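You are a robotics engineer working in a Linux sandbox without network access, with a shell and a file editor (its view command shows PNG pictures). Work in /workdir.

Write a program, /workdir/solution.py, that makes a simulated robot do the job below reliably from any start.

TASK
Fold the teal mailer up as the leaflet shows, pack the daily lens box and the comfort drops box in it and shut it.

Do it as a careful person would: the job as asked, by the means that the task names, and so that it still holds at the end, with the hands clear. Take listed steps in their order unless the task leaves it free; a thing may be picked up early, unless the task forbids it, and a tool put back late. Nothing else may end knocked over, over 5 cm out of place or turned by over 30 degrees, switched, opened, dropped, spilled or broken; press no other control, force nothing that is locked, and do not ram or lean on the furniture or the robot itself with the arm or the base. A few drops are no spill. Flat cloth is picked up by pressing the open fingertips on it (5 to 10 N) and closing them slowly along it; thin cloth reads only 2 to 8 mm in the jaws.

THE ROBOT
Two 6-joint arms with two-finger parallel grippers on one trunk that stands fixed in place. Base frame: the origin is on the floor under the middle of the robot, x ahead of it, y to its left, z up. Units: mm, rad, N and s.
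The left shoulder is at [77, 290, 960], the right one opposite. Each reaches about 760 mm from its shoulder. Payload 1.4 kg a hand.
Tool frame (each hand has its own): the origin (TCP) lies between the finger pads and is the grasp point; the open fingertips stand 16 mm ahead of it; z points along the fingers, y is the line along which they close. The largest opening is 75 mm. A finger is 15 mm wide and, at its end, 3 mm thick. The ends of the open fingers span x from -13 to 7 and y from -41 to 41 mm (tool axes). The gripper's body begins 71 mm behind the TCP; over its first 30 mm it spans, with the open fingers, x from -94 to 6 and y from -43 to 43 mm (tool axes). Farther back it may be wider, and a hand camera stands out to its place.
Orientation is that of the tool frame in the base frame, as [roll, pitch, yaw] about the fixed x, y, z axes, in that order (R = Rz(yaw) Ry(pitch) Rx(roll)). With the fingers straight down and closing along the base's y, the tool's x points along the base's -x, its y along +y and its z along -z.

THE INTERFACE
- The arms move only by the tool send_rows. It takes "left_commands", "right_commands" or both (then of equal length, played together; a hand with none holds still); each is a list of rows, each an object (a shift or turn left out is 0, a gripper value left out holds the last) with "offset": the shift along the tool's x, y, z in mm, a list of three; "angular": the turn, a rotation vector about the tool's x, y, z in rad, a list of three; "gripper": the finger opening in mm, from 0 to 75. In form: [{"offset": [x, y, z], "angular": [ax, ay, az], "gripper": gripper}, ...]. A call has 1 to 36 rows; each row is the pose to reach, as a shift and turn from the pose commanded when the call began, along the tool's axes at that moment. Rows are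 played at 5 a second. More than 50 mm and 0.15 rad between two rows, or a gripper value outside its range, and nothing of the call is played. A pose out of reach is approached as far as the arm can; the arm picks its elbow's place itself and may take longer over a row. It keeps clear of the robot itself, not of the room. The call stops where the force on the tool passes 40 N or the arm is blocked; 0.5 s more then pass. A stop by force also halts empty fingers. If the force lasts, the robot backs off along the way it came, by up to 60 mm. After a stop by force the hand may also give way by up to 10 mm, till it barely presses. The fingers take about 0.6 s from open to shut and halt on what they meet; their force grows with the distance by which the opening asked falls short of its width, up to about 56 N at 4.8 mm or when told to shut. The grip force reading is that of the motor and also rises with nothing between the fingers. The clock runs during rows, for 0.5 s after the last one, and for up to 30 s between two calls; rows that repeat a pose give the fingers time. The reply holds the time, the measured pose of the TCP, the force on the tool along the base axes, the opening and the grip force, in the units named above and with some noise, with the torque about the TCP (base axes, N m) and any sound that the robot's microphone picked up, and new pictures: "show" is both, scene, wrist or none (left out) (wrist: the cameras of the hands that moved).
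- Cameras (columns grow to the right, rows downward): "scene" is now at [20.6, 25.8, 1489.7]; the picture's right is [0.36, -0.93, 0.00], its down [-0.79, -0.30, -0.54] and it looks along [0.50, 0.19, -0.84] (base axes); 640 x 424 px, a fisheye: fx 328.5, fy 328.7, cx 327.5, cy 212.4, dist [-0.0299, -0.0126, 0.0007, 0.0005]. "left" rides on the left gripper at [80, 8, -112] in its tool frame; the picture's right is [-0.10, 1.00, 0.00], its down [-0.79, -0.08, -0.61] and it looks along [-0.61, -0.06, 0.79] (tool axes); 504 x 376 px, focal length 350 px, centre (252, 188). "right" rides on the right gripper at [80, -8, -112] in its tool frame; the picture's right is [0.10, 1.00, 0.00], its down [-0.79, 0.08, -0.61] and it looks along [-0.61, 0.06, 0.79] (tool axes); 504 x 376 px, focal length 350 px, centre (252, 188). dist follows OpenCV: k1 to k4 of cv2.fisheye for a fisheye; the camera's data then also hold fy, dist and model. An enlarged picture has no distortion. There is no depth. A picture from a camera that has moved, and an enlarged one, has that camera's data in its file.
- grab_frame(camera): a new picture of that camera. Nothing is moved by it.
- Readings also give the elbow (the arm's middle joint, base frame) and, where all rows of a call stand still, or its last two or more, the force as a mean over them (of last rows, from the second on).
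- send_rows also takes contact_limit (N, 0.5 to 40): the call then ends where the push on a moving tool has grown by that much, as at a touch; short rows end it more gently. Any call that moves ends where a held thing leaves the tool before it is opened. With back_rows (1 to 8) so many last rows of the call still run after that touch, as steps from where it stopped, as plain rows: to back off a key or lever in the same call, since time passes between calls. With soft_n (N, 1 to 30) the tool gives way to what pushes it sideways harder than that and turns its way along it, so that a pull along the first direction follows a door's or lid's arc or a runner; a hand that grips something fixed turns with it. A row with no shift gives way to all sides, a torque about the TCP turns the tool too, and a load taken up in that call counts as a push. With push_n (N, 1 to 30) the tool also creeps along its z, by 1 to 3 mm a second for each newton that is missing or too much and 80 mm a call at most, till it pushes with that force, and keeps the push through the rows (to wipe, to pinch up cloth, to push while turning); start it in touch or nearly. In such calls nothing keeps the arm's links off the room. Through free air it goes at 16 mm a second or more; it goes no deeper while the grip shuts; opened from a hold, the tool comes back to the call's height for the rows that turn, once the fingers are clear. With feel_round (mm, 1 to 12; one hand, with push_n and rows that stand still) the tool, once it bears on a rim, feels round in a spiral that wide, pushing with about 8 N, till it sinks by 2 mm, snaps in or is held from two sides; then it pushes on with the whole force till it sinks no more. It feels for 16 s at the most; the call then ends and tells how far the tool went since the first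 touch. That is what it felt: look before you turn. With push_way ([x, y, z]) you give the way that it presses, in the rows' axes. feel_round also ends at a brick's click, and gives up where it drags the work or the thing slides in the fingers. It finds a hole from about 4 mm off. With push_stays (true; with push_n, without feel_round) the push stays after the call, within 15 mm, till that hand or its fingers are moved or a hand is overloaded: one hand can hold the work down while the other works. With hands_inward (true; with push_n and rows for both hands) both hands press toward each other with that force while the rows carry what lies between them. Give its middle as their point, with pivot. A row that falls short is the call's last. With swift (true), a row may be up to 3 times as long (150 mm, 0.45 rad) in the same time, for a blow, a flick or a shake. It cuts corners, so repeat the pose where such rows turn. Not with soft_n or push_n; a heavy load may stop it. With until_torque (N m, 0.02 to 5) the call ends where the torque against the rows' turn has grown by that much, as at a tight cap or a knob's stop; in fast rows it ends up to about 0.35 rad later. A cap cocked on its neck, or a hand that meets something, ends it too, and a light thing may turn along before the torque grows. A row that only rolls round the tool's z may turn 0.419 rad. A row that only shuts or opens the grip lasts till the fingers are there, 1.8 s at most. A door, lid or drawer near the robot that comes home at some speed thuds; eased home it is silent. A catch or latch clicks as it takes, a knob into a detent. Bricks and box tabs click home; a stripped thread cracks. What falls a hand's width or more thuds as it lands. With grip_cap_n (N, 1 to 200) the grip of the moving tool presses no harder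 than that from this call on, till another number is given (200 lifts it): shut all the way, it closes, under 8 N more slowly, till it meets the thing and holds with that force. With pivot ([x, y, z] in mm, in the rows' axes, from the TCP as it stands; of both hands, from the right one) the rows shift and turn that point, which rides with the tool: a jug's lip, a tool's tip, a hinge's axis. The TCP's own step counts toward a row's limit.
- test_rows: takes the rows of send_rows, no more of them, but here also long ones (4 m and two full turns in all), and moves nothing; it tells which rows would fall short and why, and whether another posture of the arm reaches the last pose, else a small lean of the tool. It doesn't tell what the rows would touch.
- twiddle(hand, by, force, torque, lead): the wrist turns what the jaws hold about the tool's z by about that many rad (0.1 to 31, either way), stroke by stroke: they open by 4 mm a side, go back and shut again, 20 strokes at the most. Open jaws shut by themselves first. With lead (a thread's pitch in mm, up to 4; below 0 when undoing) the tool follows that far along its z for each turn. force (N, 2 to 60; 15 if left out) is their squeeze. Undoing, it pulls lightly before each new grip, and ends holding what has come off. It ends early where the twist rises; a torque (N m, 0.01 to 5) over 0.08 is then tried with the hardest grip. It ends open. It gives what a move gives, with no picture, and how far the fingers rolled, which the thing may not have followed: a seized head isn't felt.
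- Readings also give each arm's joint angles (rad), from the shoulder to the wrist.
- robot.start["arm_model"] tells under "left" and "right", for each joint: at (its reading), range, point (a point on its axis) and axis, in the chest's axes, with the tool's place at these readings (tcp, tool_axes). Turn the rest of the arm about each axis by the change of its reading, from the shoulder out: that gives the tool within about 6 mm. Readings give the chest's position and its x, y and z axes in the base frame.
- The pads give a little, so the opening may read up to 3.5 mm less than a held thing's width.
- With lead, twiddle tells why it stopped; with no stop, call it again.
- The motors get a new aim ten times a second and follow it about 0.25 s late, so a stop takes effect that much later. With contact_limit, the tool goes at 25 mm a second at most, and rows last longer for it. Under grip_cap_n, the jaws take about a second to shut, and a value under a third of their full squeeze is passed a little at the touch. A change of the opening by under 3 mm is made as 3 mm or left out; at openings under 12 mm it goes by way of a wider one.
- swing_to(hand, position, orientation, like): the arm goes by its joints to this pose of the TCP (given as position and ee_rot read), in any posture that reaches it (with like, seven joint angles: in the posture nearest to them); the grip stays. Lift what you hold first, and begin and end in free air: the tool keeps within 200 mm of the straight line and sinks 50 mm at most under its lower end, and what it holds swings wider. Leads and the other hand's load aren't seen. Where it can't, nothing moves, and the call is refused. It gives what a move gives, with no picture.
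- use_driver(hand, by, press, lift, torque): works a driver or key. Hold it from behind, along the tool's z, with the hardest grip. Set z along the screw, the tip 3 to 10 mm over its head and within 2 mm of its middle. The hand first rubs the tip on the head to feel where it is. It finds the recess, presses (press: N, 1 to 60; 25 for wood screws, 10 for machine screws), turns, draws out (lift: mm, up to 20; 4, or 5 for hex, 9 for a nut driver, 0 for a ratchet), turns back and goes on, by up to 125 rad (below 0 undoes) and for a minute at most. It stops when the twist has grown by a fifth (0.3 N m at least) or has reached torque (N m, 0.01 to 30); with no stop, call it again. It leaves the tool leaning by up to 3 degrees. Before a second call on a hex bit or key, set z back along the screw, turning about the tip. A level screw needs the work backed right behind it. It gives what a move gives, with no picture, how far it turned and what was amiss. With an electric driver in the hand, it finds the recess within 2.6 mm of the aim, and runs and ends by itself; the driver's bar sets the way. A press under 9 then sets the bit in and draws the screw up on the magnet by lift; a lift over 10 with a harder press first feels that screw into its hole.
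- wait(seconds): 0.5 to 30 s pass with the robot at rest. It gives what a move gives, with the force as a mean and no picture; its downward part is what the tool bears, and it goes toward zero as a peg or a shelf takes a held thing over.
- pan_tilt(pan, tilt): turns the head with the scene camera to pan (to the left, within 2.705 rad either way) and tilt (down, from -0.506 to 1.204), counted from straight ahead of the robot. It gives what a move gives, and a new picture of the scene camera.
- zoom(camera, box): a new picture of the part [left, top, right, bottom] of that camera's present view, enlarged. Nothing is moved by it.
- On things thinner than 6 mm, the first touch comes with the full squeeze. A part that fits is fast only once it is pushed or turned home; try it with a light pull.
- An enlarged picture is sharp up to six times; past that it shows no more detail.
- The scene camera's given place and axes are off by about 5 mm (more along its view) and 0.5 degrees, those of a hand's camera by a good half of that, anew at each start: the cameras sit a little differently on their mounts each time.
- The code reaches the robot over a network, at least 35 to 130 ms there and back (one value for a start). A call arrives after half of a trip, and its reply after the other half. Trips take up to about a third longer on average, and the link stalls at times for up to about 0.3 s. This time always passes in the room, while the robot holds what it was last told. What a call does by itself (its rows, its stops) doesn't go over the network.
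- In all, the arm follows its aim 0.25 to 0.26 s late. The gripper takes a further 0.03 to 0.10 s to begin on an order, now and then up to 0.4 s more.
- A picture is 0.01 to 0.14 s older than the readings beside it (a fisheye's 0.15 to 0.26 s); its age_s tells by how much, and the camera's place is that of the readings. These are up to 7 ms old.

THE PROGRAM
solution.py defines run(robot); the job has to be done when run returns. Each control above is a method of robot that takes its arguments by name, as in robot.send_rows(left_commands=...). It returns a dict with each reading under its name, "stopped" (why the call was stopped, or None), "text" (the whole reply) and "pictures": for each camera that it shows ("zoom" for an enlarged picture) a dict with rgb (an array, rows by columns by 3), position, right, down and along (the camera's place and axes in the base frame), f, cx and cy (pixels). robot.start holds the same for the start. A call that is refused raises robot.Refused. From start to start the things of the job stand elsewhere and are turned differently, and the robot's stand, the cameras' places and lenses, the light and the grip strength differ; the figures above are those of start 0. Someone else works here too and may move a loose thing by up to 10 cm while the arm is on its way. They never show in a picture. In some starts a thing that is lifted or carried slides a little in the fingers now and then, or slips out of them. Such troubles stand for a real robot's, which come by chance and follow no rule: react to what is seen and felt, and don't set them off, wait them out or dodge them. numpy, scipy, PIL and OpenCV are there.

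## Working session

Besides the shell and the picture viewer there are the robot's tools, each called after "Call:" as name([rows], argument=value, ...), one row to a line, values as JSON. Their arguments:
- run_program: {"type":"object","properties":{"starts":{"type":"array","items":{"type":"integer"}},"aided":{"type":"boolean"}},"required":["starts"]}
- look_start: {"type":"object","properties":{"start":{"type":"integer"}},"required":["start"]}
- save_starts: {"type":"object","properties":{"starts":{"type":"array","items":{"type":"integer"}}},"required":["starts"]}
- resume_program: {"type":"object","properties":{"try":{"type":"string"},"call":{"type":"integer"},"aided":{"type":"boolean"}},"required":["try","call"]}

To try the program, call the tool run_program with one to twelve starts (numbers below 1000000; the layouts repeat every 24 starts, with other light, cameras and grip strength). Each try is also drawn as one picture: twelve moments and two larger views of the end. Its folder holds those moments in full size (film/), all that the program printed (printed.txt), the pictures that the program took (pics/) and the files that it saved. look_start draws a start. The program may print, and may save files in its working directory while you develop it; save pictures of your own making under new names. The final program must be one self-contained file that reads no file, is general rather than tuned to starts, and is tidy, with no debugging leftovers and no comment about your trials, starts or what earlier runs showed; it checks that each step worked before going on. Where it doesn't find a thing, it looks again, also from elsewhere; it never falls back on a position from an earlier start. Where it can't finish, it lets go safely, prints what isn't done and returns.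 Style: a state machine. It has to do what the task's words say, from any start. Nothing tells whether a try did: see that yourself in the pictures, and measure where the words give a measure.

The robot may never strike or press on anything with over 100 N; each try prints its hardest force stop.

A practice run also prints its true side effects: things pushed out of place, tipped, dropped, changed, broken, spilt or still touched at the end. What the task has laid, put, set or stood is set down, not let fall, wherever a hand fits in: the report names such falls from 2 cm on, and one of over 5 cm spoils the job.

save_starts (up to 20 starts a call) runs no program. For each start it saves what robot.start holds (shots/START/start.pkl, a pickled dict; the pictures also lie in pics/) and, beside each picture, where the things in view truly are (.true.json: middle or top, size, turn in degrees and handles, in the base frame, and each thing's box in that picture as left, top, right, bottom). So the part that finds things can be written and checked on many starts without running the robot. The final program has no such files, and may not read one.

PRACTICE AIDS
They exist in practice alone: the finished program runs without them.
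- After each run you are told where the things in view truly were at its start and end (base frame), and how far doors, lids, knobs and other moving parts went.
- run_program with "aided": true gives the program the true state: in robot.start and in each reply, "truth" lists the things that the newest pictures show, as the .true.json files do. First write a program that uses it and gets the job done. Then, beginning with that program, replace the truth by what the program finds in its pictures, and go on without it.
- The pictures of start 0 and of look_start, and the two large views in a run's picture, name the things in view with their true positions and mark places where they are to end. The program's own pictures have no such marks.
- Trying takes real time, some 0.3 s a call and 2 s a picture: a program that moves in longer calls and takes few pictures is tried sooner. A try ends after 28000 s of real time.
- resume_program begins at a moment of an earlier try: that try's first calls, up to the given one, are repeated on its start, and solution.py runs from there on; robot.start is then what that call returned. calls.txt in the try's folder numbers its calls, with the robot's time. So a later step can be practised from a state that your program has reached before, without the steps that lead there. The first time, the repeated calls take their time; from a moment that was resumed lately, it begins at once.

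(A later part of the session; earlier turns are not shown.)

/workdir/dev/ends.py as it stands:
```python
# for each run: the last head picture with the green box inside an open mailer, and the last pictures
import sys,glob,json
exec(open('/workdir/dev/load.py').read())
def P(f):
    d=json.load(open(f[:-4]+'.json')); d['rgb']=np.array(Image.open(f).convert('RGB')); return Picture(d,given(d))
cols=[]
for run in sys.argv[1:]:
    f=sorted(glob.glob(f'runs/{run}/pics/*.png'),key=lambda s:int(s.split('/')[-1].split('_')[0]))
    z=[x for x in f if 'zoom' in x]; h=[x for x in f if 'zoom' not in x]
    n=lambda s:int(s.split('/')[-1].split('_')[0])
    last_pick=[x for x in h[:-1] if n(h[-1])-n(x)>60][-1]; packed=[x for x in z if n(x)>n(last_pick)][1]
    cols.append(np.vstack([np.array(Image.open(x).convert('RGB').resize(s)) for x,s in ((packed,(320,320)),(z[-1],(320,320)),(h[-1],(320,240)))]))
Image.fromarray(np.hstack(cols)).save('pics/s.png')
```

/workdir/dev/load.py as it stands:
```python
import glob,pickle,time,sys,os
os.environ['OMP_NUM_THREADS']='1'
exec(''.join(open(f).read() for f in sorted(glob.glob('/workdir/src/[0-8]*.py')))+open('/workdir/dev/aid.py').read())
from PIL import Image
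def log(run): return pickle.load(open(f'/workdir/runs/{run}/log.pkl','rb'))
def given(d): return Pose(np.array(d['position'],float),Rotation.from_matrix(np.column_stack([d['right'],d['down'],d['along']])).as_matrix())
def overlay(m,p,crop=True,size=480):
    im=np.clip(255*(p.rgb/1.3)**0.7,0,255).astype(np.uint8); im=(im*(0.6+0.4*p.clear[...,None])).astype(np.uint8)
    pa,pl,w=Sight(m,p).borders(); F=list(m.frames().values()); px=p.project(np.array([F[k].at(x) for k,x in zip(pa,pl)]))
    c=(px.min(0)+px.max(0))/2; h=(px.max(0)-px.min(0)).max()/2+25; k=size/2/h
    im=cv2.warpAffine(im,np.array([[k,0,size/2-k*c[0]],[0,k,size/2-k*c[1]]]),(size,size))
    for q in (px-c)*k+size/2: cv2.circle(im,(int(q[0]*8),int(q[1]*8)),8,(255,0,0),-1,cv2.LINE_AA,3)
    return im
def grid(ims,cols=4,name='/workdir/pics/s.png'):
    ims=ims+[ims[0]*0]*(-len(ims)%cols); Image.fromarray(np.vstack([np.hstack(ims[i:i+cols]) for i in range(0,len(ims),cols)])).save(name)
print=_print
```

Call:
run_program(starts=[60,65,67,45])

```text
start 60: the program ran to its end; ended at 1306 s after 1410 calls; force stops 0; side effects: none; picture: runs/089_start60/film.png
truly, at the start (base frame, mm): teal mailer middle [444.0, 79.0, 741.0], turned -72.0 degrees; daily lens box middle [382.0, 389.0, 750.0], turned -3.0 degrees; teal mailer inside top [448.0, 80.0, 743.0], turned -72.0 degrees; comfort drops box middle [391.0, -252.0, 749.0], turned 94.0 degrees; teal mailer left front ear middle [331.0, 157.0, 741.0], turned to -0.0 degrees (shut 90.0, open 0.0); teal mailer left outer wall middle [407.0, 193.0, 741.0], turned to -0.0 degrees (shut 90.0, open 0.0); teal mailer left wall top middle [396.0, 226.0, 741.0], turned to 0.0 degrees (shut 90.0, open 0.0); teal mailer left inner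 wall middle [386.0, 259.0, 741.0], turned to 0.0 degrees (shut 90.0, open 0.0); teal mailer front wall middle [363.0, 53.0, 741.0], turned to 0.0 degrees (shut 90.0, open 0.0); teal mailer right front ear middle [398.0, -50.0, 741.0], turned to -0.0 degrees (shut 90.0, open 0.0); teal mailer left back ear middle [491.0, 209.0, 741.0], turned to 0.0 degrees (shut 90.0, open 0.0); teal mailer back wall middle [526.0, 106.0, 741.0], turned to -0.0 degrees (shut 90.0, open 0.0); teal mailer right outer wall middle [482.0, -35.0, 741.0], turned to -0.0 degrees (shut 90.0, open 0.0); teal mailer right wall top middle [492.0, -68.0, 741.0], turned to 0.0 degrees (shut 90.0, open 0.0); teal mailer right inner wall middle [503.0, -101.0, 741.0], turned to 0.0 degrees (shut 90.0, open 0.0); teal mailer left lid wing middle [575.0, 227.0, 741.0], turned to 0.0 degrees (shut 90.0, open 0.0)
truly, at the end (base frame, mm): teal mailer middle [382.0, 47.0, 741.0], turned -89.0 degrees; daily lens box middle [389.0, 49.0, 753.0], turned -89.0 degrees; teal mailer left wall top middle [380.0, 132.0, 805.0], turned to 81.2 degrees (shut 90.0, open 0.0); teal mailer left front ear middle [350.0, 132.0, 772.0], turned to 89.5 degrees (shut 90.0, open 0.0); orange t-shirt middle [602.0, 487.0, 768.0], its own corners (two of the hem, then the upper outer ends) [[539.0, 505.0, 742.0], [568.0, 418.0, 742.0], [598.0, 391.0, 741.0], [558.0, 569.0, 741.0]], the middle of its top edge [702.0, 466.0, 742.0], 20% lying open; teal mailer left outer wall middle [380.0, 136.0, 773.0], turned to 89.6 degrees (shut 90.0, open 0.0); teal mailer left inner wall middle [380.0, 129.0, 775.0], turned to 98.1 degrees (shut 90.0, open 0.0); teal mailer left lid wing middle [382.0, 125.0, 779.0], turned to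 89.1 degrees (shut 90.0, open 0.0); mailing box middle [593.0, -375.0, 770.0], turned 126.0 degrees
truly, parts that move: teal mailer left front ear turns from 90 (shut) to 0 (open) degrees: -0 at the start, -31 to 156.8 on the way, 89.5 at the end; teal mailer left outer wall turns from 90 (shut) to 0 (open) degrees: -0 at the start, -0.1 to 90.5 on the way, 89.6 at the end; teal mailer left wall top turns from 90 (shut) to 0 (open) degrees: 0 at the start, 0 to 98.8 on the way, 81.2 at the end; teal mailer left inner wall turns from 90 (shut) to 0 (open) degrees: 0 at the start, 0 to 109.5 on the way, 98.1 at the end; teal mailer front wall turns from 90 (shut) to 0 (open) degrees: 0 at the start, -3.8 to 147.7 on the way, 89.4 at the end; teal mailer right front ear turns from 90 (shut) to 0 (open) degrees: -0 at the start, -31 to 152.4 on the way, 89.5 at the end; teal mailer left back ear turns from 90 (shut) to 0 (open) degrees: 0 at the start, -1.2 to 152.2 on the way, 89.5 at the end; teal mailer back wall turns from 90 (shut) to 0 (open) degrees: -0 at the start, -0.6 to 101.2 on the way, 91 at the end
Step: survey the table
Step: lay the daily lens box aside
Step: lay the comfort drops box aside
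Step: raise the back wall
Step: bring the mailer within reach
Step: raise the front wall
Step: fold the front wall up
Step: fold the back wall up
Step: fold the left ears in
Step: fold the right ears in
Step: roll the left side wall in
Step: roll the right side wall in
Step: bend the lid back
Step: pack the daily lens box
Step: bring the mailer within reach
Step: pack the comfort drops box
Step: bend the left wing in
Step: bend the right wing in
Step: bend the tuck
Step: shut the lid
Done: the mailer is folded, packed and shut.

start 65: the program ran to its end; ended at 1199 s after 1414 calls; force stops 0; side effects: none; picture: runs/089_start65/film.png
truly, at the start (base frame, mm): teal mailer middle [431.0, 64.0, 741.0], turned -57.0 degrees; daily lens box middle [423.0, 368.0, 750.0], turned 48.0 degrees; teal mailer inside top [434.0, 66.0, 743.0], turned -57.0 degrees; comfort drops box middle [387.0, -348.0, 749.0], turned 66.0 degrees; teal mailer left wall top middle [347.0, 194.0, 741.0], turned to 0.0 degrees (shut 90.0, open 0.0); teal mailer left outer wall middle [366.0, 165.0, 741.0], turned to -0.0 degrees (shut 90.0, open 0.0); teal mailer left inner wall middle [329.0, 223.0, 741.0], turned to 0.0 degrees (shut 90.0, open 0.0); teal mailer left front ear middle [302.0, 110.0, 741.0], turned to -0.0 degrees (shut 90.0, open 0.0); teal mailer left back ear middle [443.0, 201.0, 741.0], turned to 0.0 degrees (shut 90.0, open 0.0); teal mailer front wall middle [360.0, 18.0, 741.0], turned to 0.0 degrees (shut 90.0, open 0.0); teal mailer back wall middle [503.0, 110.0, 741.0], turned to -0.0 degrees (shut 90.0, open 0.0); teal mailer left lid wing middle [519.0, 240.0, 741.0], turned to 0.0 degrees (shut 90.0, open 0.0); teal mailer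 lid middle [574.0, 156.0, 741.0], turned to -0.0 degrees (shut 90.0, open 0.0); mailing box middle [593.0, -417.0, 770.0], turned -109.0 degrees; teal mailer right front ear middle [419.0, -73.0, 741.0], turned to -0.0 degrees (shut 90.0, open 0.0); teal mailer right outer wall middle [496.0, -37.0, 741.0], turned to -0.0 degrees (shut 90.0, open 0.0)
truly, at the end (base frame, mm): teal mailer middle [372.0, 57.0, 741.0], turned -83.0 degrees; daily lens box middle [377.0, 61.0, 753.0], turned -84.0 degrees; mailing box middle [593.0, -417.0, 770.0], turned -109.0 degrees; teal mailer left wall top middle [362.0, 142.0, 805.0], turned to 80.6 degrees (shut 90.0, open 0.0); teal mailer left front ear middle [332.0, 138.0, 772.0], turned to 89.5 degrees (shut 90.0, open 0.0); teal mailer left outer wall middle [362.0, 145.0, 773.0], turned to 89.6 degrees (shut 90.0, open 0.0); teal mailer left inner wall middle [363.0, 138.0, 775.0], turned to 98.6 degrees (shut 90.0, open 0.0); teal mailer left lid wing middle [364.0, 134.0, 779.0], turned to 89.1 degrees (shut 90.0, open 0.0); orange t-shirt middle [602.0, 487.0, 768.0], its own corners (two of the hem, then the upper outer ends) [[539.0, 505.0, 742.0], [568.0, 418.0, 742.0], [598.0, 391.0, 741.0], [558.0, 569.0, 741.0]], the middle of its top edge [702.0, 466.0, 742.0], 20% lying open
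truly, parts that move: teal mailer left wall top turns from 90 (shut) to 0 (open) degrees: 0 at the start, -0.3 to 98.9 on the way, 80.6 at the end; teal mailer left outer wall turns from 90 (shut) to 0 (open) degrees: -0 at the start, -0 to 90.6 on the way, 89.6 at the end; teal mailer left inner wall turns from 90 (shut) to 0 (open) degrees: 0 at the start, 0 to 111.7 on the way, 98.6 at the end; teal mailer left front ear turns from 90 (shut) to 0 (open) degrees: -0 at the start, -27.4 to 154.9 on the way, 89.5 at the end; teal mailer left back ear turns from 90 (shut) to 0 (open) degrees: 0 at the start, -5.5 to 153.2 on the way, 89.5 at the end; teal mailer front wall turns from 90 (shut) to 0 (open) degrees: 0 at the start, -3.5 to 146.2 on the way, 89.4 at the end; teal mailer back wall turns from 90 (shut) to 0 (open) degrees: -0 at the start, -0.5 to 103.7 on the way, 91 at the end; teal mailer left lid wing turns from 90 (shut) to 0 (open) degrees: 0 at the start, 0 to 138 on the way, 89.1 at the end
Step: survey the table
Step: lay the daily lens box aside
Step: raise the back wall
Step: bring the mailer within reach
Step: raise the front wall
Step: fold the front wall up
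Step: fold the back wall up
Step: fold the left ears in
Step: fold the right ears in
Step: roll the left side wall in
Step: roll the right side wall in
Step: bend the lid back
Step: bring the mailer within reach
Step: pack the daily lens box
Step: pack the comfort drops box
Step: bend the left wing in
Step: bend the right wing in
Step: bring the mailer within reach
Step: bend the tuck
Step: shut the lid
Done: the mailer is folded, packed and shut.

start 67: the program ran to its end; ended at 1232 s after 1320 calls; force stops 0; side effects: none; picture: runs/089_start67/film.png
truly, at the start (base frame, mm): teal mailer middle [464.0, -35.0, 741.0], turned -99.0 degrees; daily lens box middle [461.0, 265.0, 750.0], turned 135.0 degrees; teal mailer inside top [468.0, -35.0, 743.0], turned -99.0 degrees; comfort drops box middle [482.0, -377.0, 749.0], turned -83.0 degrees; teal mailer right front ear middle [364.0, -129.0, 741.0], turned to -0.0 degrees (shut 90.0, open 0.0); teal mailer right wall top middle [440.0, -188.0, 741.0], turned to 0.0 degrees (shut 90.0, open 0.0); teal mailer right outer wall middle [446.0, -153.0, 741.0], turned to -0.0 degrees (shut 90.0, open 0.0); teal mailer right inner wall middle [435.0, -221.0, 741.0], turned to 0.0 degrees (shut 90.0, open 0.0); teal mailer front wall middle [380.0, -21.0, 741.0], turned to 0.0 degrees (shut 90.0, open 0.0); teal mailer right back ear middle [531.0, -155.0, 741.0], turned to 0.0 degrees (shut 90.0, open 0.0); teal mailer back wall middle [549.0, -48.0, 741.0], turned to -0.0 degrees (shut 90.0, open 0.0); teal mailer right lid wing middle [616.0, -160.0, 741.0], turned to 0.0 degrees (shut 90.0, open 0.0); teal mailer left front ear middle [398.0, 86.0, 741.0], turned to -0.0 degrees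 (shut 90.0, open 0.0); teal mailer left outer wall middle [483.0, 84.0, 741.0], turned to -0.0 degrees (shut 90.0, open 0.0); teal mailer lid middle [632.0, -61.0, 741.0], turned to -0.0 degrees (shut 90.0, open 0.0); teal mailer left back ear middle [564.0, 60.0, 741.0], turned to 0.0 degrees (shut 90.0, open 0.0)
truly, at the end (base frame, mm): teal mailer middle [406.0, -44.0, 741.0], turned -90.0 degrees; teal mailer right wall top middle [406.0, -129.0, 805.0], turned to 81.5 degrees (shut 90.0, open 0.0); teal mailer right front ear middle [375.0, -129.0, 772.0], turned to 89.5 degrees (shut 90.0, open 0.0); teal mailer right outer wall middle [406.0, -133.0, 773.0], turned to 89.6 degrees (shut 90.0, open 0.0); teal mailer right inner wall middle [406.0, -125.0, 775.0], turned to 97.8 degrees (shut 90.0, open 0.0); teal mailer right lid wing middle [407.0, -121.0, 779.0], turned to 89.1 degrees (shut 90.0, open 0.0); mailing box middle [651.0, -442.0, 770.0], turned -170.0 degrees; orange t-shirt middle [652.0, 387.0, 768.0], its own corners (two of the hem, then the upper outer ends) [[589.0, 405.0, 742.0], [618.0, 318.0, 742.0], [648.0, 291.0, 741.0], [608.0, 469.0, 741.0]], the middle of its top edge [752.0, 366.0, 742.0], 20% lying open
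truly, parts that move: teal mailer right front ear turns from 90 (shut) to 0 (open) degrees: -0 at the start, -27.9 to 154.4 on the way, 89.5 at the end; teal mailer right wall top turns from 90 (shut) to 0 (open) degrees: 0 at the start, 0 to 99.5 on the way, 81.5 at the end; teal mailer right outer wall turns from 90 (shut) to 0 (open) degrees: -0 at the start, -0 to 90.4 on the way, 89.6 at the end; teal mailer right inner wall turns from 90 (shut) to 0 (open) degrees: 0 at the start, 0 to 110.7 on the way, 97.8 at the end; teal mailer front wall turns from 90 (shut) to 0 (open) degrees: 0 at the start, -3.2 to 147 on the way, 89.4 at the end; teal mailer right back ear turns from 90 (shut) to 0 (open) degrees: 0 at the start, -1.2 to 154.1 on the way, 89.5 at the end; teal mailer back wall turns from 90 (shut) to 0 (open) degrees: -0 at the start, -0.5 to 103.8 on the way, 91 at the end; teal mailer right lid wing turns from 90 (shut) to 0 (open) degrees: 0 at the start, 0 to 139.7 on the way, 89.1 at the end
Step: survey the table
Step: lay the daily lens box aside
Step: lay the comfort drops box aside
Step: raise the back wall
Step: raise the front wall
Step: fold the front wall up
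Step: fold the back wall up
Step: fold the left ears in
Step: fold the right ears in
Step: roll the left side wall in
Step: roll the right side wall in
Step: bend the lid back
Step: pack the daily lens box
Step: pack the comfort drops box
Step: bend the left wing in
Step: bend the right wing in
Step: bend the tuck
Step: shut the lid
Done: the mailer is folded, packed and shut.

start 45: the program ran to its end; ended at 1230 s after 1384 calls; force stops 0; side effects: none; picture: runs/089_start45/film.png
truly, at the start (base frame, mm): teal mailer middle [432.0, 1.0, 741.0], turned -64.0 degrees; daily lens box middle [390.0, 260.0, 750.0], turned 124.0 degrees; teal mailer inside top [436.0, 3.0, 743.0], turned -64.0 degrees; comfort drops box middle [398.0, -371.0, 749.0], turned -162.0 degrees; teal mailer left wall top middle [364.0, 140.0, 741.0], turned to 0.0 degrees (shut 90.0, open 0.0); teal mailer left front ear middle [309.0, 61.0, 741.0], turned to -0.0 degrees (shut 90.0, open 0.0); teal mailer left inner wall middle [349.0, 171.0, 741.0], turned to 0.0 degrees (shut 90.0, open 0.0); teal mailer left outer wall middle [379.0, 109.0, 741.0], turned to -0.0 degrees (shut 90.0, open 0.0); teal mailer right front ear middle [405.0, -134.0, 741.0], turned to -0.0 degrees (shut 90.0, open 0.0); teal mailer front wall middle [356.0, -37.0, 741.0], turned to 0.0 degrees (shut 90.0, open 0.0); teal mailer left back ear middle [460.0, 136.0, 741.0], turned to 0.0 degrees (shut 90.0, open 0.0); teal mailer right outer wall middle [485.0, -107.0, 741.0], turned to -0.0 degrees (shut 90.0, open 0.0); teal mailer right wall top middle [500.0, -138.0, 741.0], turned to 0.0 degrees (shut 90.0, open 0.0); teal mailer right inner wall middle [515.0, -169.0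, 741.0], turned to 0.0 degrees (shut 90.0, open 0.0); teal mailer back wall middle [509.0, 39.0, 741.0], turned to -0.0 degrees (shut 90.0, open 0.0); teal mailer left lid wing middle [540.0, 166.0, 741.0], turned to 0.0 degrees (shut 90.0, open 0.0)
truly, at the end (base frame, mm): teal mailer middle [401.0, 2.0, 741.0], turned -85.0 degrees; daily lens box middle [409.0, 7.0, 753.0], turned 95.0 degrees; mailing box middle [596.0, -399.0, 770.0], turned 85.0 degrees; orange t-shirt middle [602.0, 437.0, 768.0], its own corners (two of the hem, then the upper outer ends) [[539.0, 455.0, 742.0], [567.0, 368.0, 742.0], [598.0, 341.0, 741.0], [558.0, 519.0, 741.0]], the middle of its top edge [701.0, 416.0, 742.0], 20% lying open; teal mailer left wall top middle [394.0, 87.0, 805.0], turned to 80.6 degrees (shut 90.0, open 0.0); teal mailer right wall top middle [409.0, -83.0, 805.0], turned to 81.3 degrees (shut 90.0, open 0.0); teal mailer right front ear middle [379.0, -85.0, 772.0], turned to 89.5 degrees (shut 90.0, open 0.0); teal mailer left front ear middle [364.0, 84.0, 772.0], turned to 89.5 degrees (shut 90.0, open 0.0); teal mailer left outer wall middle [394.0, 90.0, 773.0], turned to 89.6 degrees (shut 90.0, open 0.0); teal mailer right outer wall middle [409.0, -86.0, 773.0], turned to 89.6 degrees (shut 90.0, open 0.0); teal mailer left inner wall middle [394.0, 83.0, 775.0], turned to 98.7 degrees (shut 90.0, open 0.0); teal mailer left lid wing middle [396.0, 79.0, 779.0], turned to 89.1 degrees (shut 90.0, open 0.0); teal mailer right inner wall middle [409.0, -79.0, 775.0], turned to 97.9 degrees (shut 90.0, open 0.0); teal mailer right lid wing middle [410.0, -75.0, 779.0], turned to 89.1 degrees (shut 90.0, open 0.0)
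truly, parts that move: teal mailer left wall top turns from 90 (shut) to 0 (open) degrees: 0 at the start, 0 to 98.9 on the way, 80.6 at the end; teal mailer left front ear turns from 90 (shut) to 0 (open) degrees: -0 at the start, -33.7 to 154.6 on the way, 89.5 at the end; teal mailer left inner wall turns from 90 (shut) to 0 (open) degrees: 0 at the start, 0 to 111.1 on the way, 98.7 at the end; teal mailer left outer wall turns from 90 (shut) to 0 (open) degrees: -0 at the start, -0.1 to 91.5 on the way, 89.6 at the end; teal mailer right front ear turns from 90 (shut) to 0 (open) degrees: -0 at the start, -33.7 to 156.6 on the way, 89.5 at the end; teal mailer front wall turns from 90 (shut) to 0 (open) degrees: 0 at the start, -4 to 148.3 on the way, 89.4 at the end; teal mailer left back ear turns from 90 (shut) to 0 (open) degrees: 0 at the start, -1.2 to 151.1 on the way, 89.5 at the end; teal mailer right outer wall turns from 90 (shut) to 0 (open) degrees: -0 at the start, -0 to 90.4 on the way, 89.6 at the end
Step: survey the table
Step: lay the daily lens box aside
Step: raise the back wall
Step: bring the mailer within reach
Step: raise the front wall
Step: fold the front wall up
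Step: fold the back wall up
Step: fold the left ears in
Step: fold the right ears in
Step: bring the mailer within reach
Step: roll the left side wall in
Step: roll the right side wall in
Step: bend the lid back
Step: pack the daily lens box
Step: pack the comfort drops box
Step: bend the left wing in
Step: bring the mailer within reach
Step: bend the right wing in
Step: bend the tuck
Step: shut the lid
Step: shut the lid
Done: the mailer is folded, packed and shut.
```

```bash
cd /workdir; ls runs | tail -4
```

```text
089_start45
089_start60
089_start65
089_start67
```

```bash
cd /workdir && cmp solution.py backup/solution_089.py && echo same && python3 dev/ends.py 089_start60 089_start65 089_start67 089_start45
```

```text
same
```

View /workdir/pics/s.png

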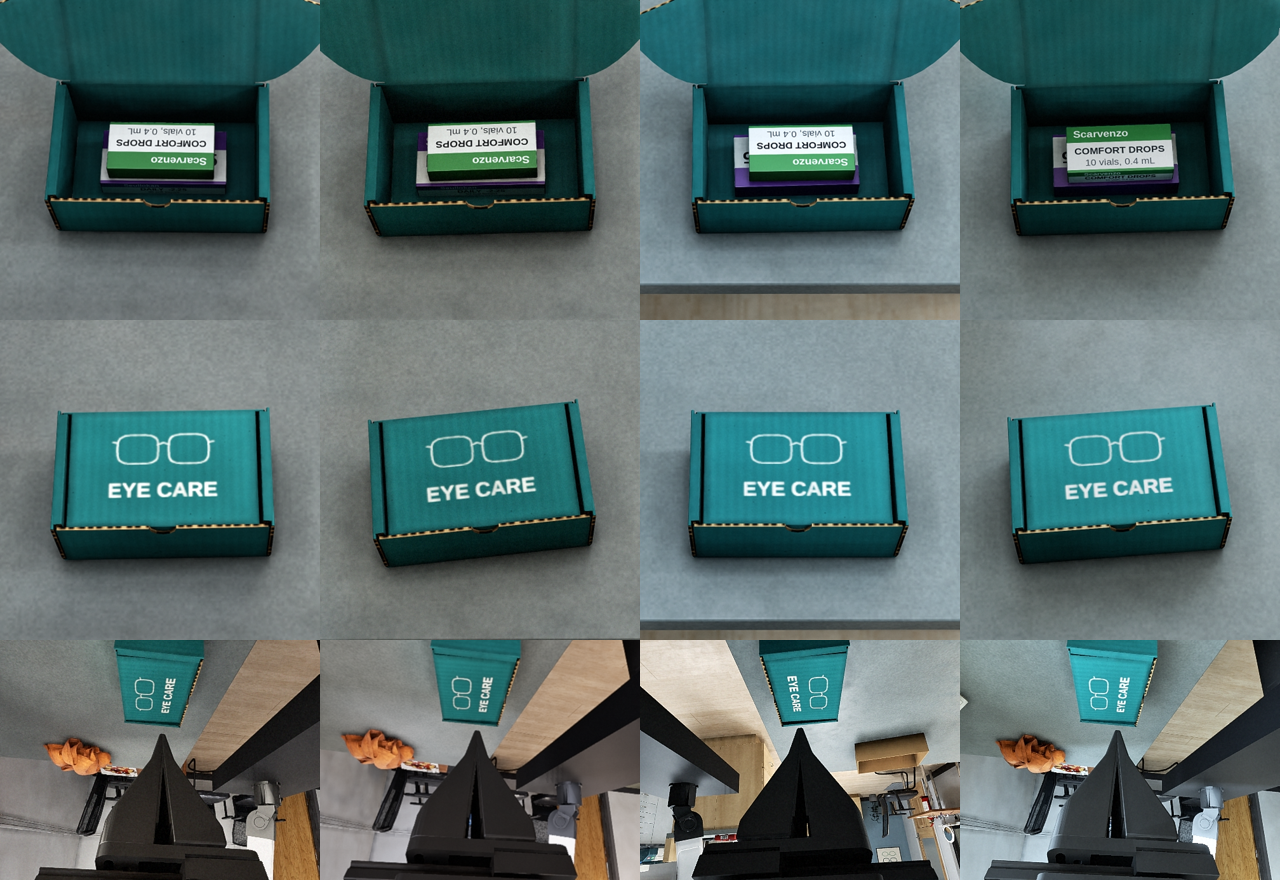

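Call:
run_program(starts=[46,47,48,49])

```text
start 46: the program ran to its end; ended at 1211 s after 1367 calls; force stops 0; side effects: none; picture: runs/090_start46/film.png
truly, at the start (base frame, mm): teal mailer middle [479.0, 67.0, 741.0], turned -115.0 degrees; daily lens box middle [479.0, 350.0, 750.0], turned 147.0 degrees; teal mailer inside top [483.0, 65.0, 743.0], turned -115.0 degrees; comfort drops box middle [480.0, -327.0, 749.0], turned -105.0 degrees; teal mailer right inner wall middle [399.0, -105.0, 741.0], turned to 0.0 degrees (shut 90.0, open 0.0); teal mailer right front ear middle [357.0, 4.0, 741.0], turned to -0.0 degrees (shut 90.0, open 0.0); teal mailer right wall top middle [413.0, -74.0, 741.0], turned to 0.0 degrees (shut 90.0, open 0.0); teal mailer right outer wall middle [428.0, -42.0, 741.0], turned to -0.0 degrees (shut 90.0, open 0.0); teal mailer right back ear middle [509.0, -68.0, 741.0], turned to 0.0 degrees (shut 90.0, open 0.0); teal mailer front wall middle [402.0, 103.0, 741.0], turned to 0.0 degrees (shut 90.0, open 0.0); teal mailer back wall middle [557.0, 30.0, 741.0], turned to -0.0 degrees (shut 90.0, open 0.0); teal mailer right lid wing middle [590.0, -96.0, 741.0], turned to 0.0 degrees (shut 90.0, open 0.0); teal mailer left front ear middle [449.0, 201.0, 741.0], turned to -0.0 degrees (shut 90.0, open 0.0); teal mailer lid middle [633.0, -5.0, 741.0], turned to -0.0 degrees (shut 90.0, open 0.0); teal mailer left outer wall middle [530.0, 175.0, 741.0], turned to -0.0 degrees (shut 90.0, open 0.0); orange t-shirt middle [652.0, 487.0, 768.0], its own corners (two of the hem, then the upper outer ends) [[589.0, 505.0, 742.0], [617.0, 418.0, 742.0], [648.0, 391.0, 741.0], [608.0, 570.0,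 741.0]], the middle of its top edge [751.0, 466.0, 742.0], 20% lying open
truly, at the end (base frame, mm): teal mailer middle [396.0, 53.0, 741.0], turned -87.0 degrees; daily lens box middle [402.0, 56.0, 753.0], turned 93.0 degrees; teal mailer left wall top middle [392.0, 138.0, 805.0], turned to 80.8 degrees (shut 90.0, open 0.0); teal mailer left front ear middle [361.0, 136.0, 772.0], turned to 89.5 degrees (shut 90.0, open 0.0); teal mailer left outer wall middle [392.0, 141.0, 773.0], turned to 89.6 degrees (shut 90.0, open 0.0); teal mailer left inner wall middle [392.0, 134.0, 775.0], turned to 98.4 degrees (shut 90.0, open 0.0); teal mailer left lid wing middle [393.0, 130.0, 779.0], turned to 89.1 degrees (shut 90.0, open 0.0); orange t-shirt middle [652.0, 487.0, 768.0], its own corners (two of the hem, then the upper outer ends) [[589.0, 505.0, 742.0], [617.0, 418.0, 742.0], [648.0, 391.0, 741.0], [608.0, 570.0, 741.0]], the middle of its top edge [751.0, 466.0, 742.0], 20% lying open; mailing box middle [649.0, -348.0, 770.0], turned -89.0 degrees; teal mailer lid middle [396.0, 53.0, 802.0], turned to 91.5 degrees (shut 90.0, open 0.0); teal mailer front wall middle [341.0, 50.0, 773.0], turned to 89.4 degrees (shut 90.0, open 0.0)
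truly, parts that move: teal mailer right inner wall turns from 90 (shut) to 0 (open) degrees: 0 at the start, 0 to 105.2 on the way, 98.2 at the end; teal mailer right front ear turns from 90 (shut) to 0 (open) degrees: -0 at the start, -27.9 to 148.8 on the way, 89.5 at the end; teal mailer right wall top turns from 90 (shut) to 0 (open) degrees: 0 at the start, -0.3 to 99.5 on the way, 81 at the end; teal mailer right outer wall turns from 90 (shut) to 0 (open) degrees: -0 at the start, -0 to 90.4 on the way, 89.6 at the end; teal mailer right back ear turns from 90 (shut) to 0 (open) degrees: 0 at the start, -6.3 to 149.7 on the way, 89.5 at the end; teal mailer front wall turns from 90 (shut) to 0 (open) degrees: 0 at the start, -3.5 to 146.8 on the way, 89.4 at the end; teal mailer back wall turns from 90 (shut) to 0 (open) degrees: -0 at the start, -0.6 to 102.2 on the way, 91 at the end; teal mailer right lid wing turns from 90 (shut) to 0 (open) degrees: 0 at the start, 0 to 140.2 on the way, 89.1 at the end
Step: survey the table
Step: lay the daily lens box aside
Step: lay the comfort drops box aside
Trouble: the comfort drops box is not where it was
Step: lay the comfort drops box aside
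Step: raise the back wall
Step: raise the front wall
Step: fold the front wall up
Step: fold the back wall up
Step: fold the left ears in
Step: fold the right ears in
Step: roll the left side wall in
Step: roll the right side wall in
Step: bend the lid back
Step: bring the mailer within reach
Step: pack the daily lens box
Step: pack the comfort drops box
Step: bend the left wing in
Step: bend the right wing in
Step: bend the tuck
Step: shut the lid
Done: the mailer is folded, packed and shut.

start 47: the program ran to its end; ended at 1177 s after 1372 calls; force stops 0; side effects: none; picture: runs/090_start47/film.png
truly, at the start (base frame, mm): teal mailer middle [439.0, 59.0, 741.0], turned -120.0 degrees; daily lens box middle [403.0, 366.0, 750.0], turned -19.0 degrees; teal mailer inside top [443.0, 57.0, 743.0], turned -120.0 degrees; comfort drops box middle [398.0, -311.0, 749.0], turned -152.0 degrees; teal mailer right inner wall middle [344.0, -104.0, 741.0], turned to 0.0 degrees (shut 90.0, open 0.0); teal mailer right wall top middle [361.0, -75.0, 741.0], turned to 0.0 degrees (shut 90.0, open 0.0); teal mailer right outer wall middle [379.0, -45.0, 741.0], turned to -0.0 degrees (shut 90.0, open 0.0); teal mailer right front ear middle [312.0, 7.0, 741.0], turned to -0.0 degrees (shut 90.0, open 0.0); teal mailer right back ear middle [457.0, -77.0, 741.0], turned to 0.0 degrees (shut 90.0, open 0.0); teal mailer front wall middle [365.0, 102.0, 741.0], turned to 0.0 degrees (shut 90.0, open 0.0); teal mailer right lid wing middle [535.0, -113.0, 741.0], turned to 0.0 degrees (shut 90.0, open 0.0); teal mailer left front ear middle [421.0, 195.0, 741.0], turned to -0.0 degrees (shut 90.0, open 0.0); teal mailer back wall middle [513.0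, 16.0, 741.0], turned to -0.0 degrees (shut 90.0, open 0.0); teal mailer left outer wall middle [499.0, 163.0, 741.0], turned to -0.0 degrees (shut 90.0, open 0.0); teal mailer lid middle [586.0, -26.0, 741.0], turned to -0.0 degrees (shut 90.0, open 0.0); teal mailer left wall top middle [517.0, 193.0, 741.0], turned to 0.0 degrees (shut 90.0, open 0.0)
truly, at the end (base frame, mm): teal mailer middle [388.0, 55.0, 741.0], turned -87.0 degrees; daily lens box middle [393.0, 58.0, 753.0], turned -88.0 degrees; mailing box middle [555.0, -383.0, 770.0], turned -85.0 degrees; teal mailer left wall top middle [384.0, 140.0, 805.0], turned to 81.1 degrees (shut 90.0, open 0.0); teal mailer left front ear middle [353.0, 139.0, 772.0], turned to 89.5 degrees (shut 90.0, open 0.0); teal mailer left outer wall middle [384.0, 144.0, 773.0], turned to 89.6 degrees (shut 90.0, open 0.0); orange t-shirt middle [602.0, 487.0, 768.0], its own corners (two of the hem, then the upper outer ends) [[539.0, 505.0, 742.0], [567.0, 418.0, 742.0], [598.0, 391.0, 741.0], [558.0, 569.0, 741.0]], the middle of its top edge [701.0, 466.0, 742.0], 20% lying open; teal mailer left inner wall middle [384.0, 137.0, 775.0], turned to 98.2 degrees (shut 90.0, open 0.0); teal mailer left lid wing middle [385.0, 133.0, 779.0], turned to 89.1 degrees (shut 90.0, open 0.0); teal mailer lid middle [388.0, 55.0, 802.0], turned to 91.4 degrees (shut 90.0, open 0.0); teal mailer front wall middle [333.0, 53.0, 773.0], turned to 89.3 degrees (shut 90.0, open 0.0); teal mailer tuck flap middle [336.0, 53.0, 772.0], turned to 88.2 degrees (shut 90.0, open 0.0)
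truly, parts that move: teal mailer right inner wall turns from 90 (shut) to 0 (open) degrees: 0 at the start, 0 to 110.6 on the way, 98 at the end; teal mailer right wall top turns from 90 (shut) to 0 (open) degrees: 0 at the start, 0 to 99.7 on the way, 81.3 at the end; teal mailer right outer wall turns from 90 (shut) to 0 (open) degrees: -0 at the start, -0 to 90.4 on the way, 89.6 at the end; teal mailer right front ear turns from 90 (shut) to 0 (open) degrees: -0 at the start, -22.8 to 151.9 on the way, 89.5 at the end; teal mailer right back ear turns from 90 (shut) to 0 (open) degrees: 0 at the start, -1.1 to 155 on the way, 89.5 at the end; teal mailer front wall turns from 90 (shut) to 0 (open) degrees: 0 at the start, -3.7 to 144.6 on the way, 89.3 at the end; teal mailer right lid wing turns from 90 (shut) to 0 (open) degrees: 0 at the start, 0 to 145.3 on the way, 89.1 at the end; teal mailer left front ear turns from 90 (shut) to 0 (open) degrees: -0 at the start, -22.8 to 156.1 on the way, 89.5 at the end
Step: survey the table
Step: lay the daily lens box aside
Step: lay the comfort drops box aside
Step: raise the back wall
Step: bring the mailer within reach
Step: raise the front wall
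Step: fold the front wall up
Step: fold the back wall up
Step: fold the left ears in
Step: fold the right ears in
Step: roll the left side wall in
Step: roll the right side wall in
Step: bend the lid back
Step: pack the daily lens box
Step: pack the comfort drops box
Step: bend the left wing in
Step: bring the mailer within reach
Step: bend the right wing in
Step: bend the tuck
Step: shut the lid
Done: the mailer is folded, packed and shut.

start 48: the program ran to its end; ended at 1189 s after 1340 calls; force stops 0; side effects: none; picture: runs/090_start48/film.png
truly, at the start (base frame, mm): teal mailer middle [461.0, -58.0, 741.0], turned -86.0 degrees; daily lens box middle [450.0, 282.0, 750.0], turned 140.0 degrees; teal mailer inside top [465.0, -57.0, 743.0], turned -86.0 degrees; comfort drops box middle [468.0, -362.0, 749.0], turned -164.0 degrees; teal mailer right front ear middle [384.0, -172.0, 741.0], turned to -0.0 degrees (shut 90.0, open 0.0); teal mailer right outer wall middle [469.0, -177.0, 741.0], turned to -0.0 degrees (shut 90.0, open 0.0); teal mailer front wall middle [376.0, -63.0, 741.0], turned to 0.0 degrees (shut 90.0, open 0.0); teal mailer left front ear middle [370.0, 45.0, 741.0], turned to -0.0 degrees (shut 90.0, open 0.0); teal mailer right wall top middle [471.0, -212.0, 741.0], turned to 0.0 degrees (shut 90.0, open 0.0); teal mailer right inner wall middle [473.0, -246.0, 741.0], turned to 0.0 degrees (shut 90.0, open 0.0); teal mailer left wall top middle [450.0, 97.0, 741.0], turned to 0.0 degrees (shut 90.0, open 0.0); teal mailer left inner wall middle [448.0, 131.0, 741.0], turned to 0.0 degrees (shut 90.0, open 0.0); teal mailer left outer wall middle [453.0, 62.0, 741.0], turned to -0.0 degrees (shut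 90.0, open 0.0); teal mailer right back ear middle [552.0, -161.0, 741.0], turned to 0.0 degrees (shut 90.0, open 0.0); teal mailer back wall middle [546.0, -52.0, 741.0], turned to -0.0 degrees (shut 90.0, open 0.0); teal mailer left back ear middle [537.0, 56.0, 741.0], turned to 0.0 degrees (shut 90.0, open 0.0)
truly, at the end (base frame, mm): teal mailer middle [386.0, -49.0, 741.0], turned -91.0 degrees; teal mailer right wall top middle [385.0, -134.0, 805.0], turned to 80.7 degrees (shut 90.0, open 0.0); teal mailer right front ear middle [354.0, -134.0, 772.0], turned to 89.5 degrees (shut 90.0, open 0.0); teal mailer right outer wall middle [385.0, -137.0, 773.0], turned to 89.6 degrees (shut 90.0, open 0.0); teal mailer right inner wall middle [385.0, -130.0, 775.0], turned to 98.6 degrees (shut 90.0, open 0.0); teal mailer right lid wing middle [386.0, -126.0, 779.0], turned to 89.1 degrees (shut 90.0, open 0.0); mailing box middle [617.0, -518.0, 770.0], turned 155.0 degrees; orange t-shirt middle [652.0, 387.0, 768.0], its own corners (two of the hem, then the upper outer ends) [[589.0, 405.0, 742.0], [618.0, 318.0, 742.0], [648.0, 291.0, 741.0], [608.0, 469.0, 741.0]], the middle of its top edge [752.0, 366.0, 742.0], 20% lying open
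truly, parts that move: teal mailer right front ear turns from 90 (shut) to 0 (open) degrees: -0 at the start, -31.3 to 156.2 on the way, 89.5 at the end; teal mailer right outer wall turns from 90 (shut) to 0 (open) degrees: -0 at the start, -0 to 90.4 on the way, 89.6 at the end; teal mailer front wall turns from 90 (shut) to 0 (open) degrees: 0 at the start, -3.5 to 147.8 on the way, 89.4 at the end; teal mailer left front ear turns from 90 (shut) to 0 (open) degrees: -0 at the start, -31.3 to 154.9 on the way, 89.5 at the end; teal mailer right wall top turns from 90 (shut) to 0 (open) degrees: 0 at the start, -0.2 to 98.9 on the way, 80.7 at the end; teal mailer right inner wall turns from 90 (shut) to 0 (open) degrees: 0 at the start, 0 to 107.1 on the way, 98.6 at the end; teal mailer left wall top turns from 90 (shut) to 0 (open) degrees: 0 at the start, 0 to 98.8 on the way, 81.8 at the end; teal mailer left inner wall turns from 90 (shut) to 0 (open) degrees: 0 at the start, 0 to 110.9 on the way, 97.5 at the end
Step: survey the table
Step: lay the daily lens box aside
Step: lay the comfort drops box aside
Step: raise the back wall
Step: raise the front wall
Step: fold the front wall up
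Step: fold the back wall up
Step: fold the left ears in
Step: fold the right ears in
Step: roll the left side wall in
Step: roll the right side wall in
Step: bend the lid back
Step: pack the daily lens box
Step: bring the mailer within reach
Step: pack the comfort drops box
Step: bend the left wing in
Step: bend the right wing in
Step: bend the tuck
Step: shut the lid
Done: the mailer is folded, packed and shut.

start 49: the program ran to its end; ended at 1160 s after 1356 calls; force stops 0; side effects: none; picture: runs/090_start49/film.png
truly, at the start (base frame, mm): teal mailer middle [483.0, -112.0, 741.0], turned -118.0 degrees; daily lens box middle [498.0, 208.0, 750.0], turned 85.0 degrees; teal mailer inside top [487.0, -114.0, 743.0], turned -118.0 degrees; comfort drops box middle [438.0, -487.0, 749.0], turned -11.0 degrees; teal mailer right front ear middle [358.0, -169.0, 741.0], turned to -0.0 degrees (shut 90.0, open 0.0); teal mailer right wall top middle [411.0, -249.0, 741.0], turned to 0.0 degrees (shut 90.0, open 0.0); teal mailer right inner wall middle [395.0, -279.0, 741.0], turned to 0.0 degrees (shut 90.0, open 0.0); teal mailer right outer wall middle [427.0, -218.0, 741.0], turned to -0.0 degrees (shut 90.0, open 0.0); teal mailer front wall middle [408.0, -72.0, 741.0], turned to 0.0 degrees (shut 90.0, open 0.0); teal mailer right back ear middle [507.0, -247.0, 741.0], turned to 0.0 degrees (shut 90.0, open 0.0); teal mailer left front ear middle [460.0, 23.0, 741.0], turned to -0.0 degrees (shut 90.0, open 0.0); teal mailer back wall middle [559.0, -152.0, 741.0], turned to -0.0 degrees (shut 90.0, open 0.0); orange t-shirt middle [652.0, 337.0, 768.0], its own corners (two of the hem, then the upper outer ends) [[589.0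, 355.0, 742.0], [618.0, 268.0, 742.0], [648.0, 241.0, 741.0], [608.0, 419.0, 741.0]], the middle of its top edge [752.0, 316.0, 742.0], 20% lying open; teal mailer right lid wing middle [586.0, -280.0, 741.0], turned to 0.0 degrees (shut 90.0, open 0.0); teal mailer left outer wall middle [539.0, -6.0, 741.0], turned to -0.0 degrees (shut 90.0, open 0.0)
truly, at the end (base frame, mm): teal mailer middle [396.0, -44.0, 741.0], turned -88.0 degrees; teal mailer right wall top middle [399.0, -130.0, 805.0], turned to 83.8 degrees (shut 90.0, open 0.0); teal mailer right front ear middle [368.0, -130.0, 772.0], turned to 89.5 degrees (shut 90.0, open 0.0); teal mailer right outer wall middle [399.0, -133.0, 773.0], turned to 89.6 degrees (shut 90.0, open 0.0); teal mailer right inner wall middle [399.0, -126.0, 774.0], turned to 95.5 degrees (shut 90.0, open 0.0); teal mailer right lid wing middle [400.0, -122.0, 779.0], turned to 89.1 degrees (shut 90.0, open 0.0); orange t-shirt middle [652.0, 337.0, 768.0], its own corners (two of the hem, then the upper outer ends) [[589.0, 355.0, 742.0], [618.0, 268.0, 742.0], [648.0, 241.0, 741.0], [608.0, 419.0, 741.0]], the middle of its top edge [752.0, 316.0, 742.0], 20% lying open
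truly, parts that move: teal mailer right front ear turns from 90 (shut) to 0 (open) degrees: -0 at the start, -20.3 to 152.9 on the way, 89.5 at the end; teal mailer right wall top turns from 90 (shut) to 0 (open) degrees: 0 at the start, 0 to 99.3 on the way, 83.8 at the end; teal mailer right inner wall turns from 90 (shut) to 0 (open) degrees: 0 at the start, 0 to 105.1 on the way, 95.5 at the end; teal mailer right outer wall turns from 90 (shut) to 0 (open) degrees: -0 at the start, -0 to 90.4 on the way, 89.6 at the end; teal mailer front wall turns from 90 (shut) to 0 (open) degrees: 0 at the start, -3.5 to 143.7 on the way, 89.4 at the end; teal mailer right back ear turns from 90 (shut) to 0 (open) degrees: 0 at the start, -1.2 to 154.7 on the way, 89.5 at the end; teal mailer left front ear turns from 90 (shut) to 0 (open) degrees: -0 at the start, -20.3 to 153.8 on the way, 89.5 at the end; teal mailer back wall turns from 90 (shut) to 0 (open) degrees: -0 at the start, -0.5 to 100.9 on the way, 91 at the end
Step: survey the table
Step: lay the daily lens box aside
Step: raise the back wall
Step: raise the front wall
Step: fold the front wall up
Step: fold the back wall up
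Step: fold the left ears in
Step: fold the right ears in
Step: roll the left side wall in
Step: roll the right side wall in
Step: bend the lid back
Step: pack the daily lens box
Step: pack the comfort drops box
Trouble: the comfort drops box is not where it was
Step: pack the comfort drops box
Step: bend the left wing in
Step: bring the mailer within reach
Step: bend the right wing in
Step: bend the tuck
Step: shut the lid
Done: the mailer is folded, packed and shut.
```

```bash
cd /workdir; cmp solution.py backup/solution_089.py && echo same; python3 dev/ends.py $(ls runs | tail -4); ls runs | tail -4
```

```text
same
090_start46
090_start47
090_start48
090_start49
```

View /workdir/pics/s.png

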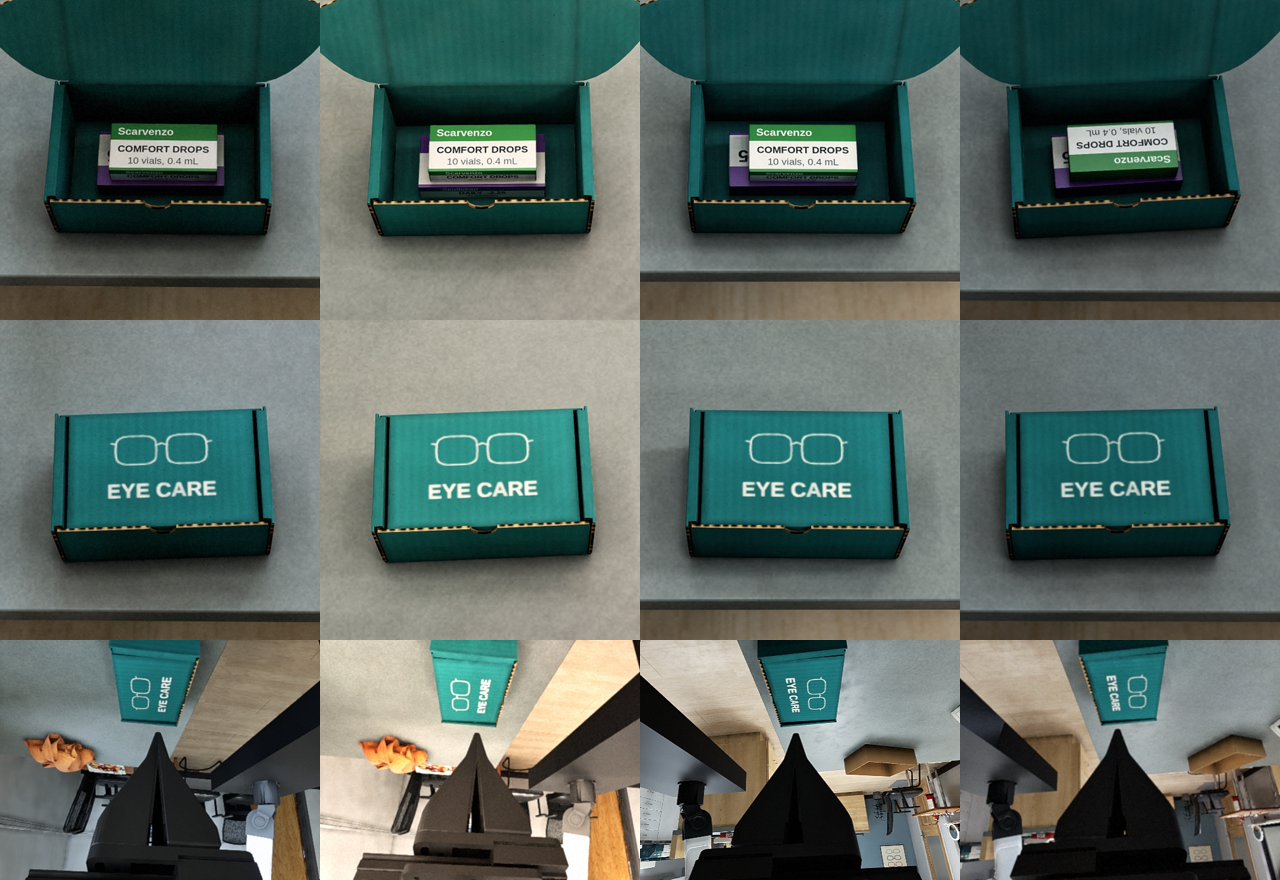

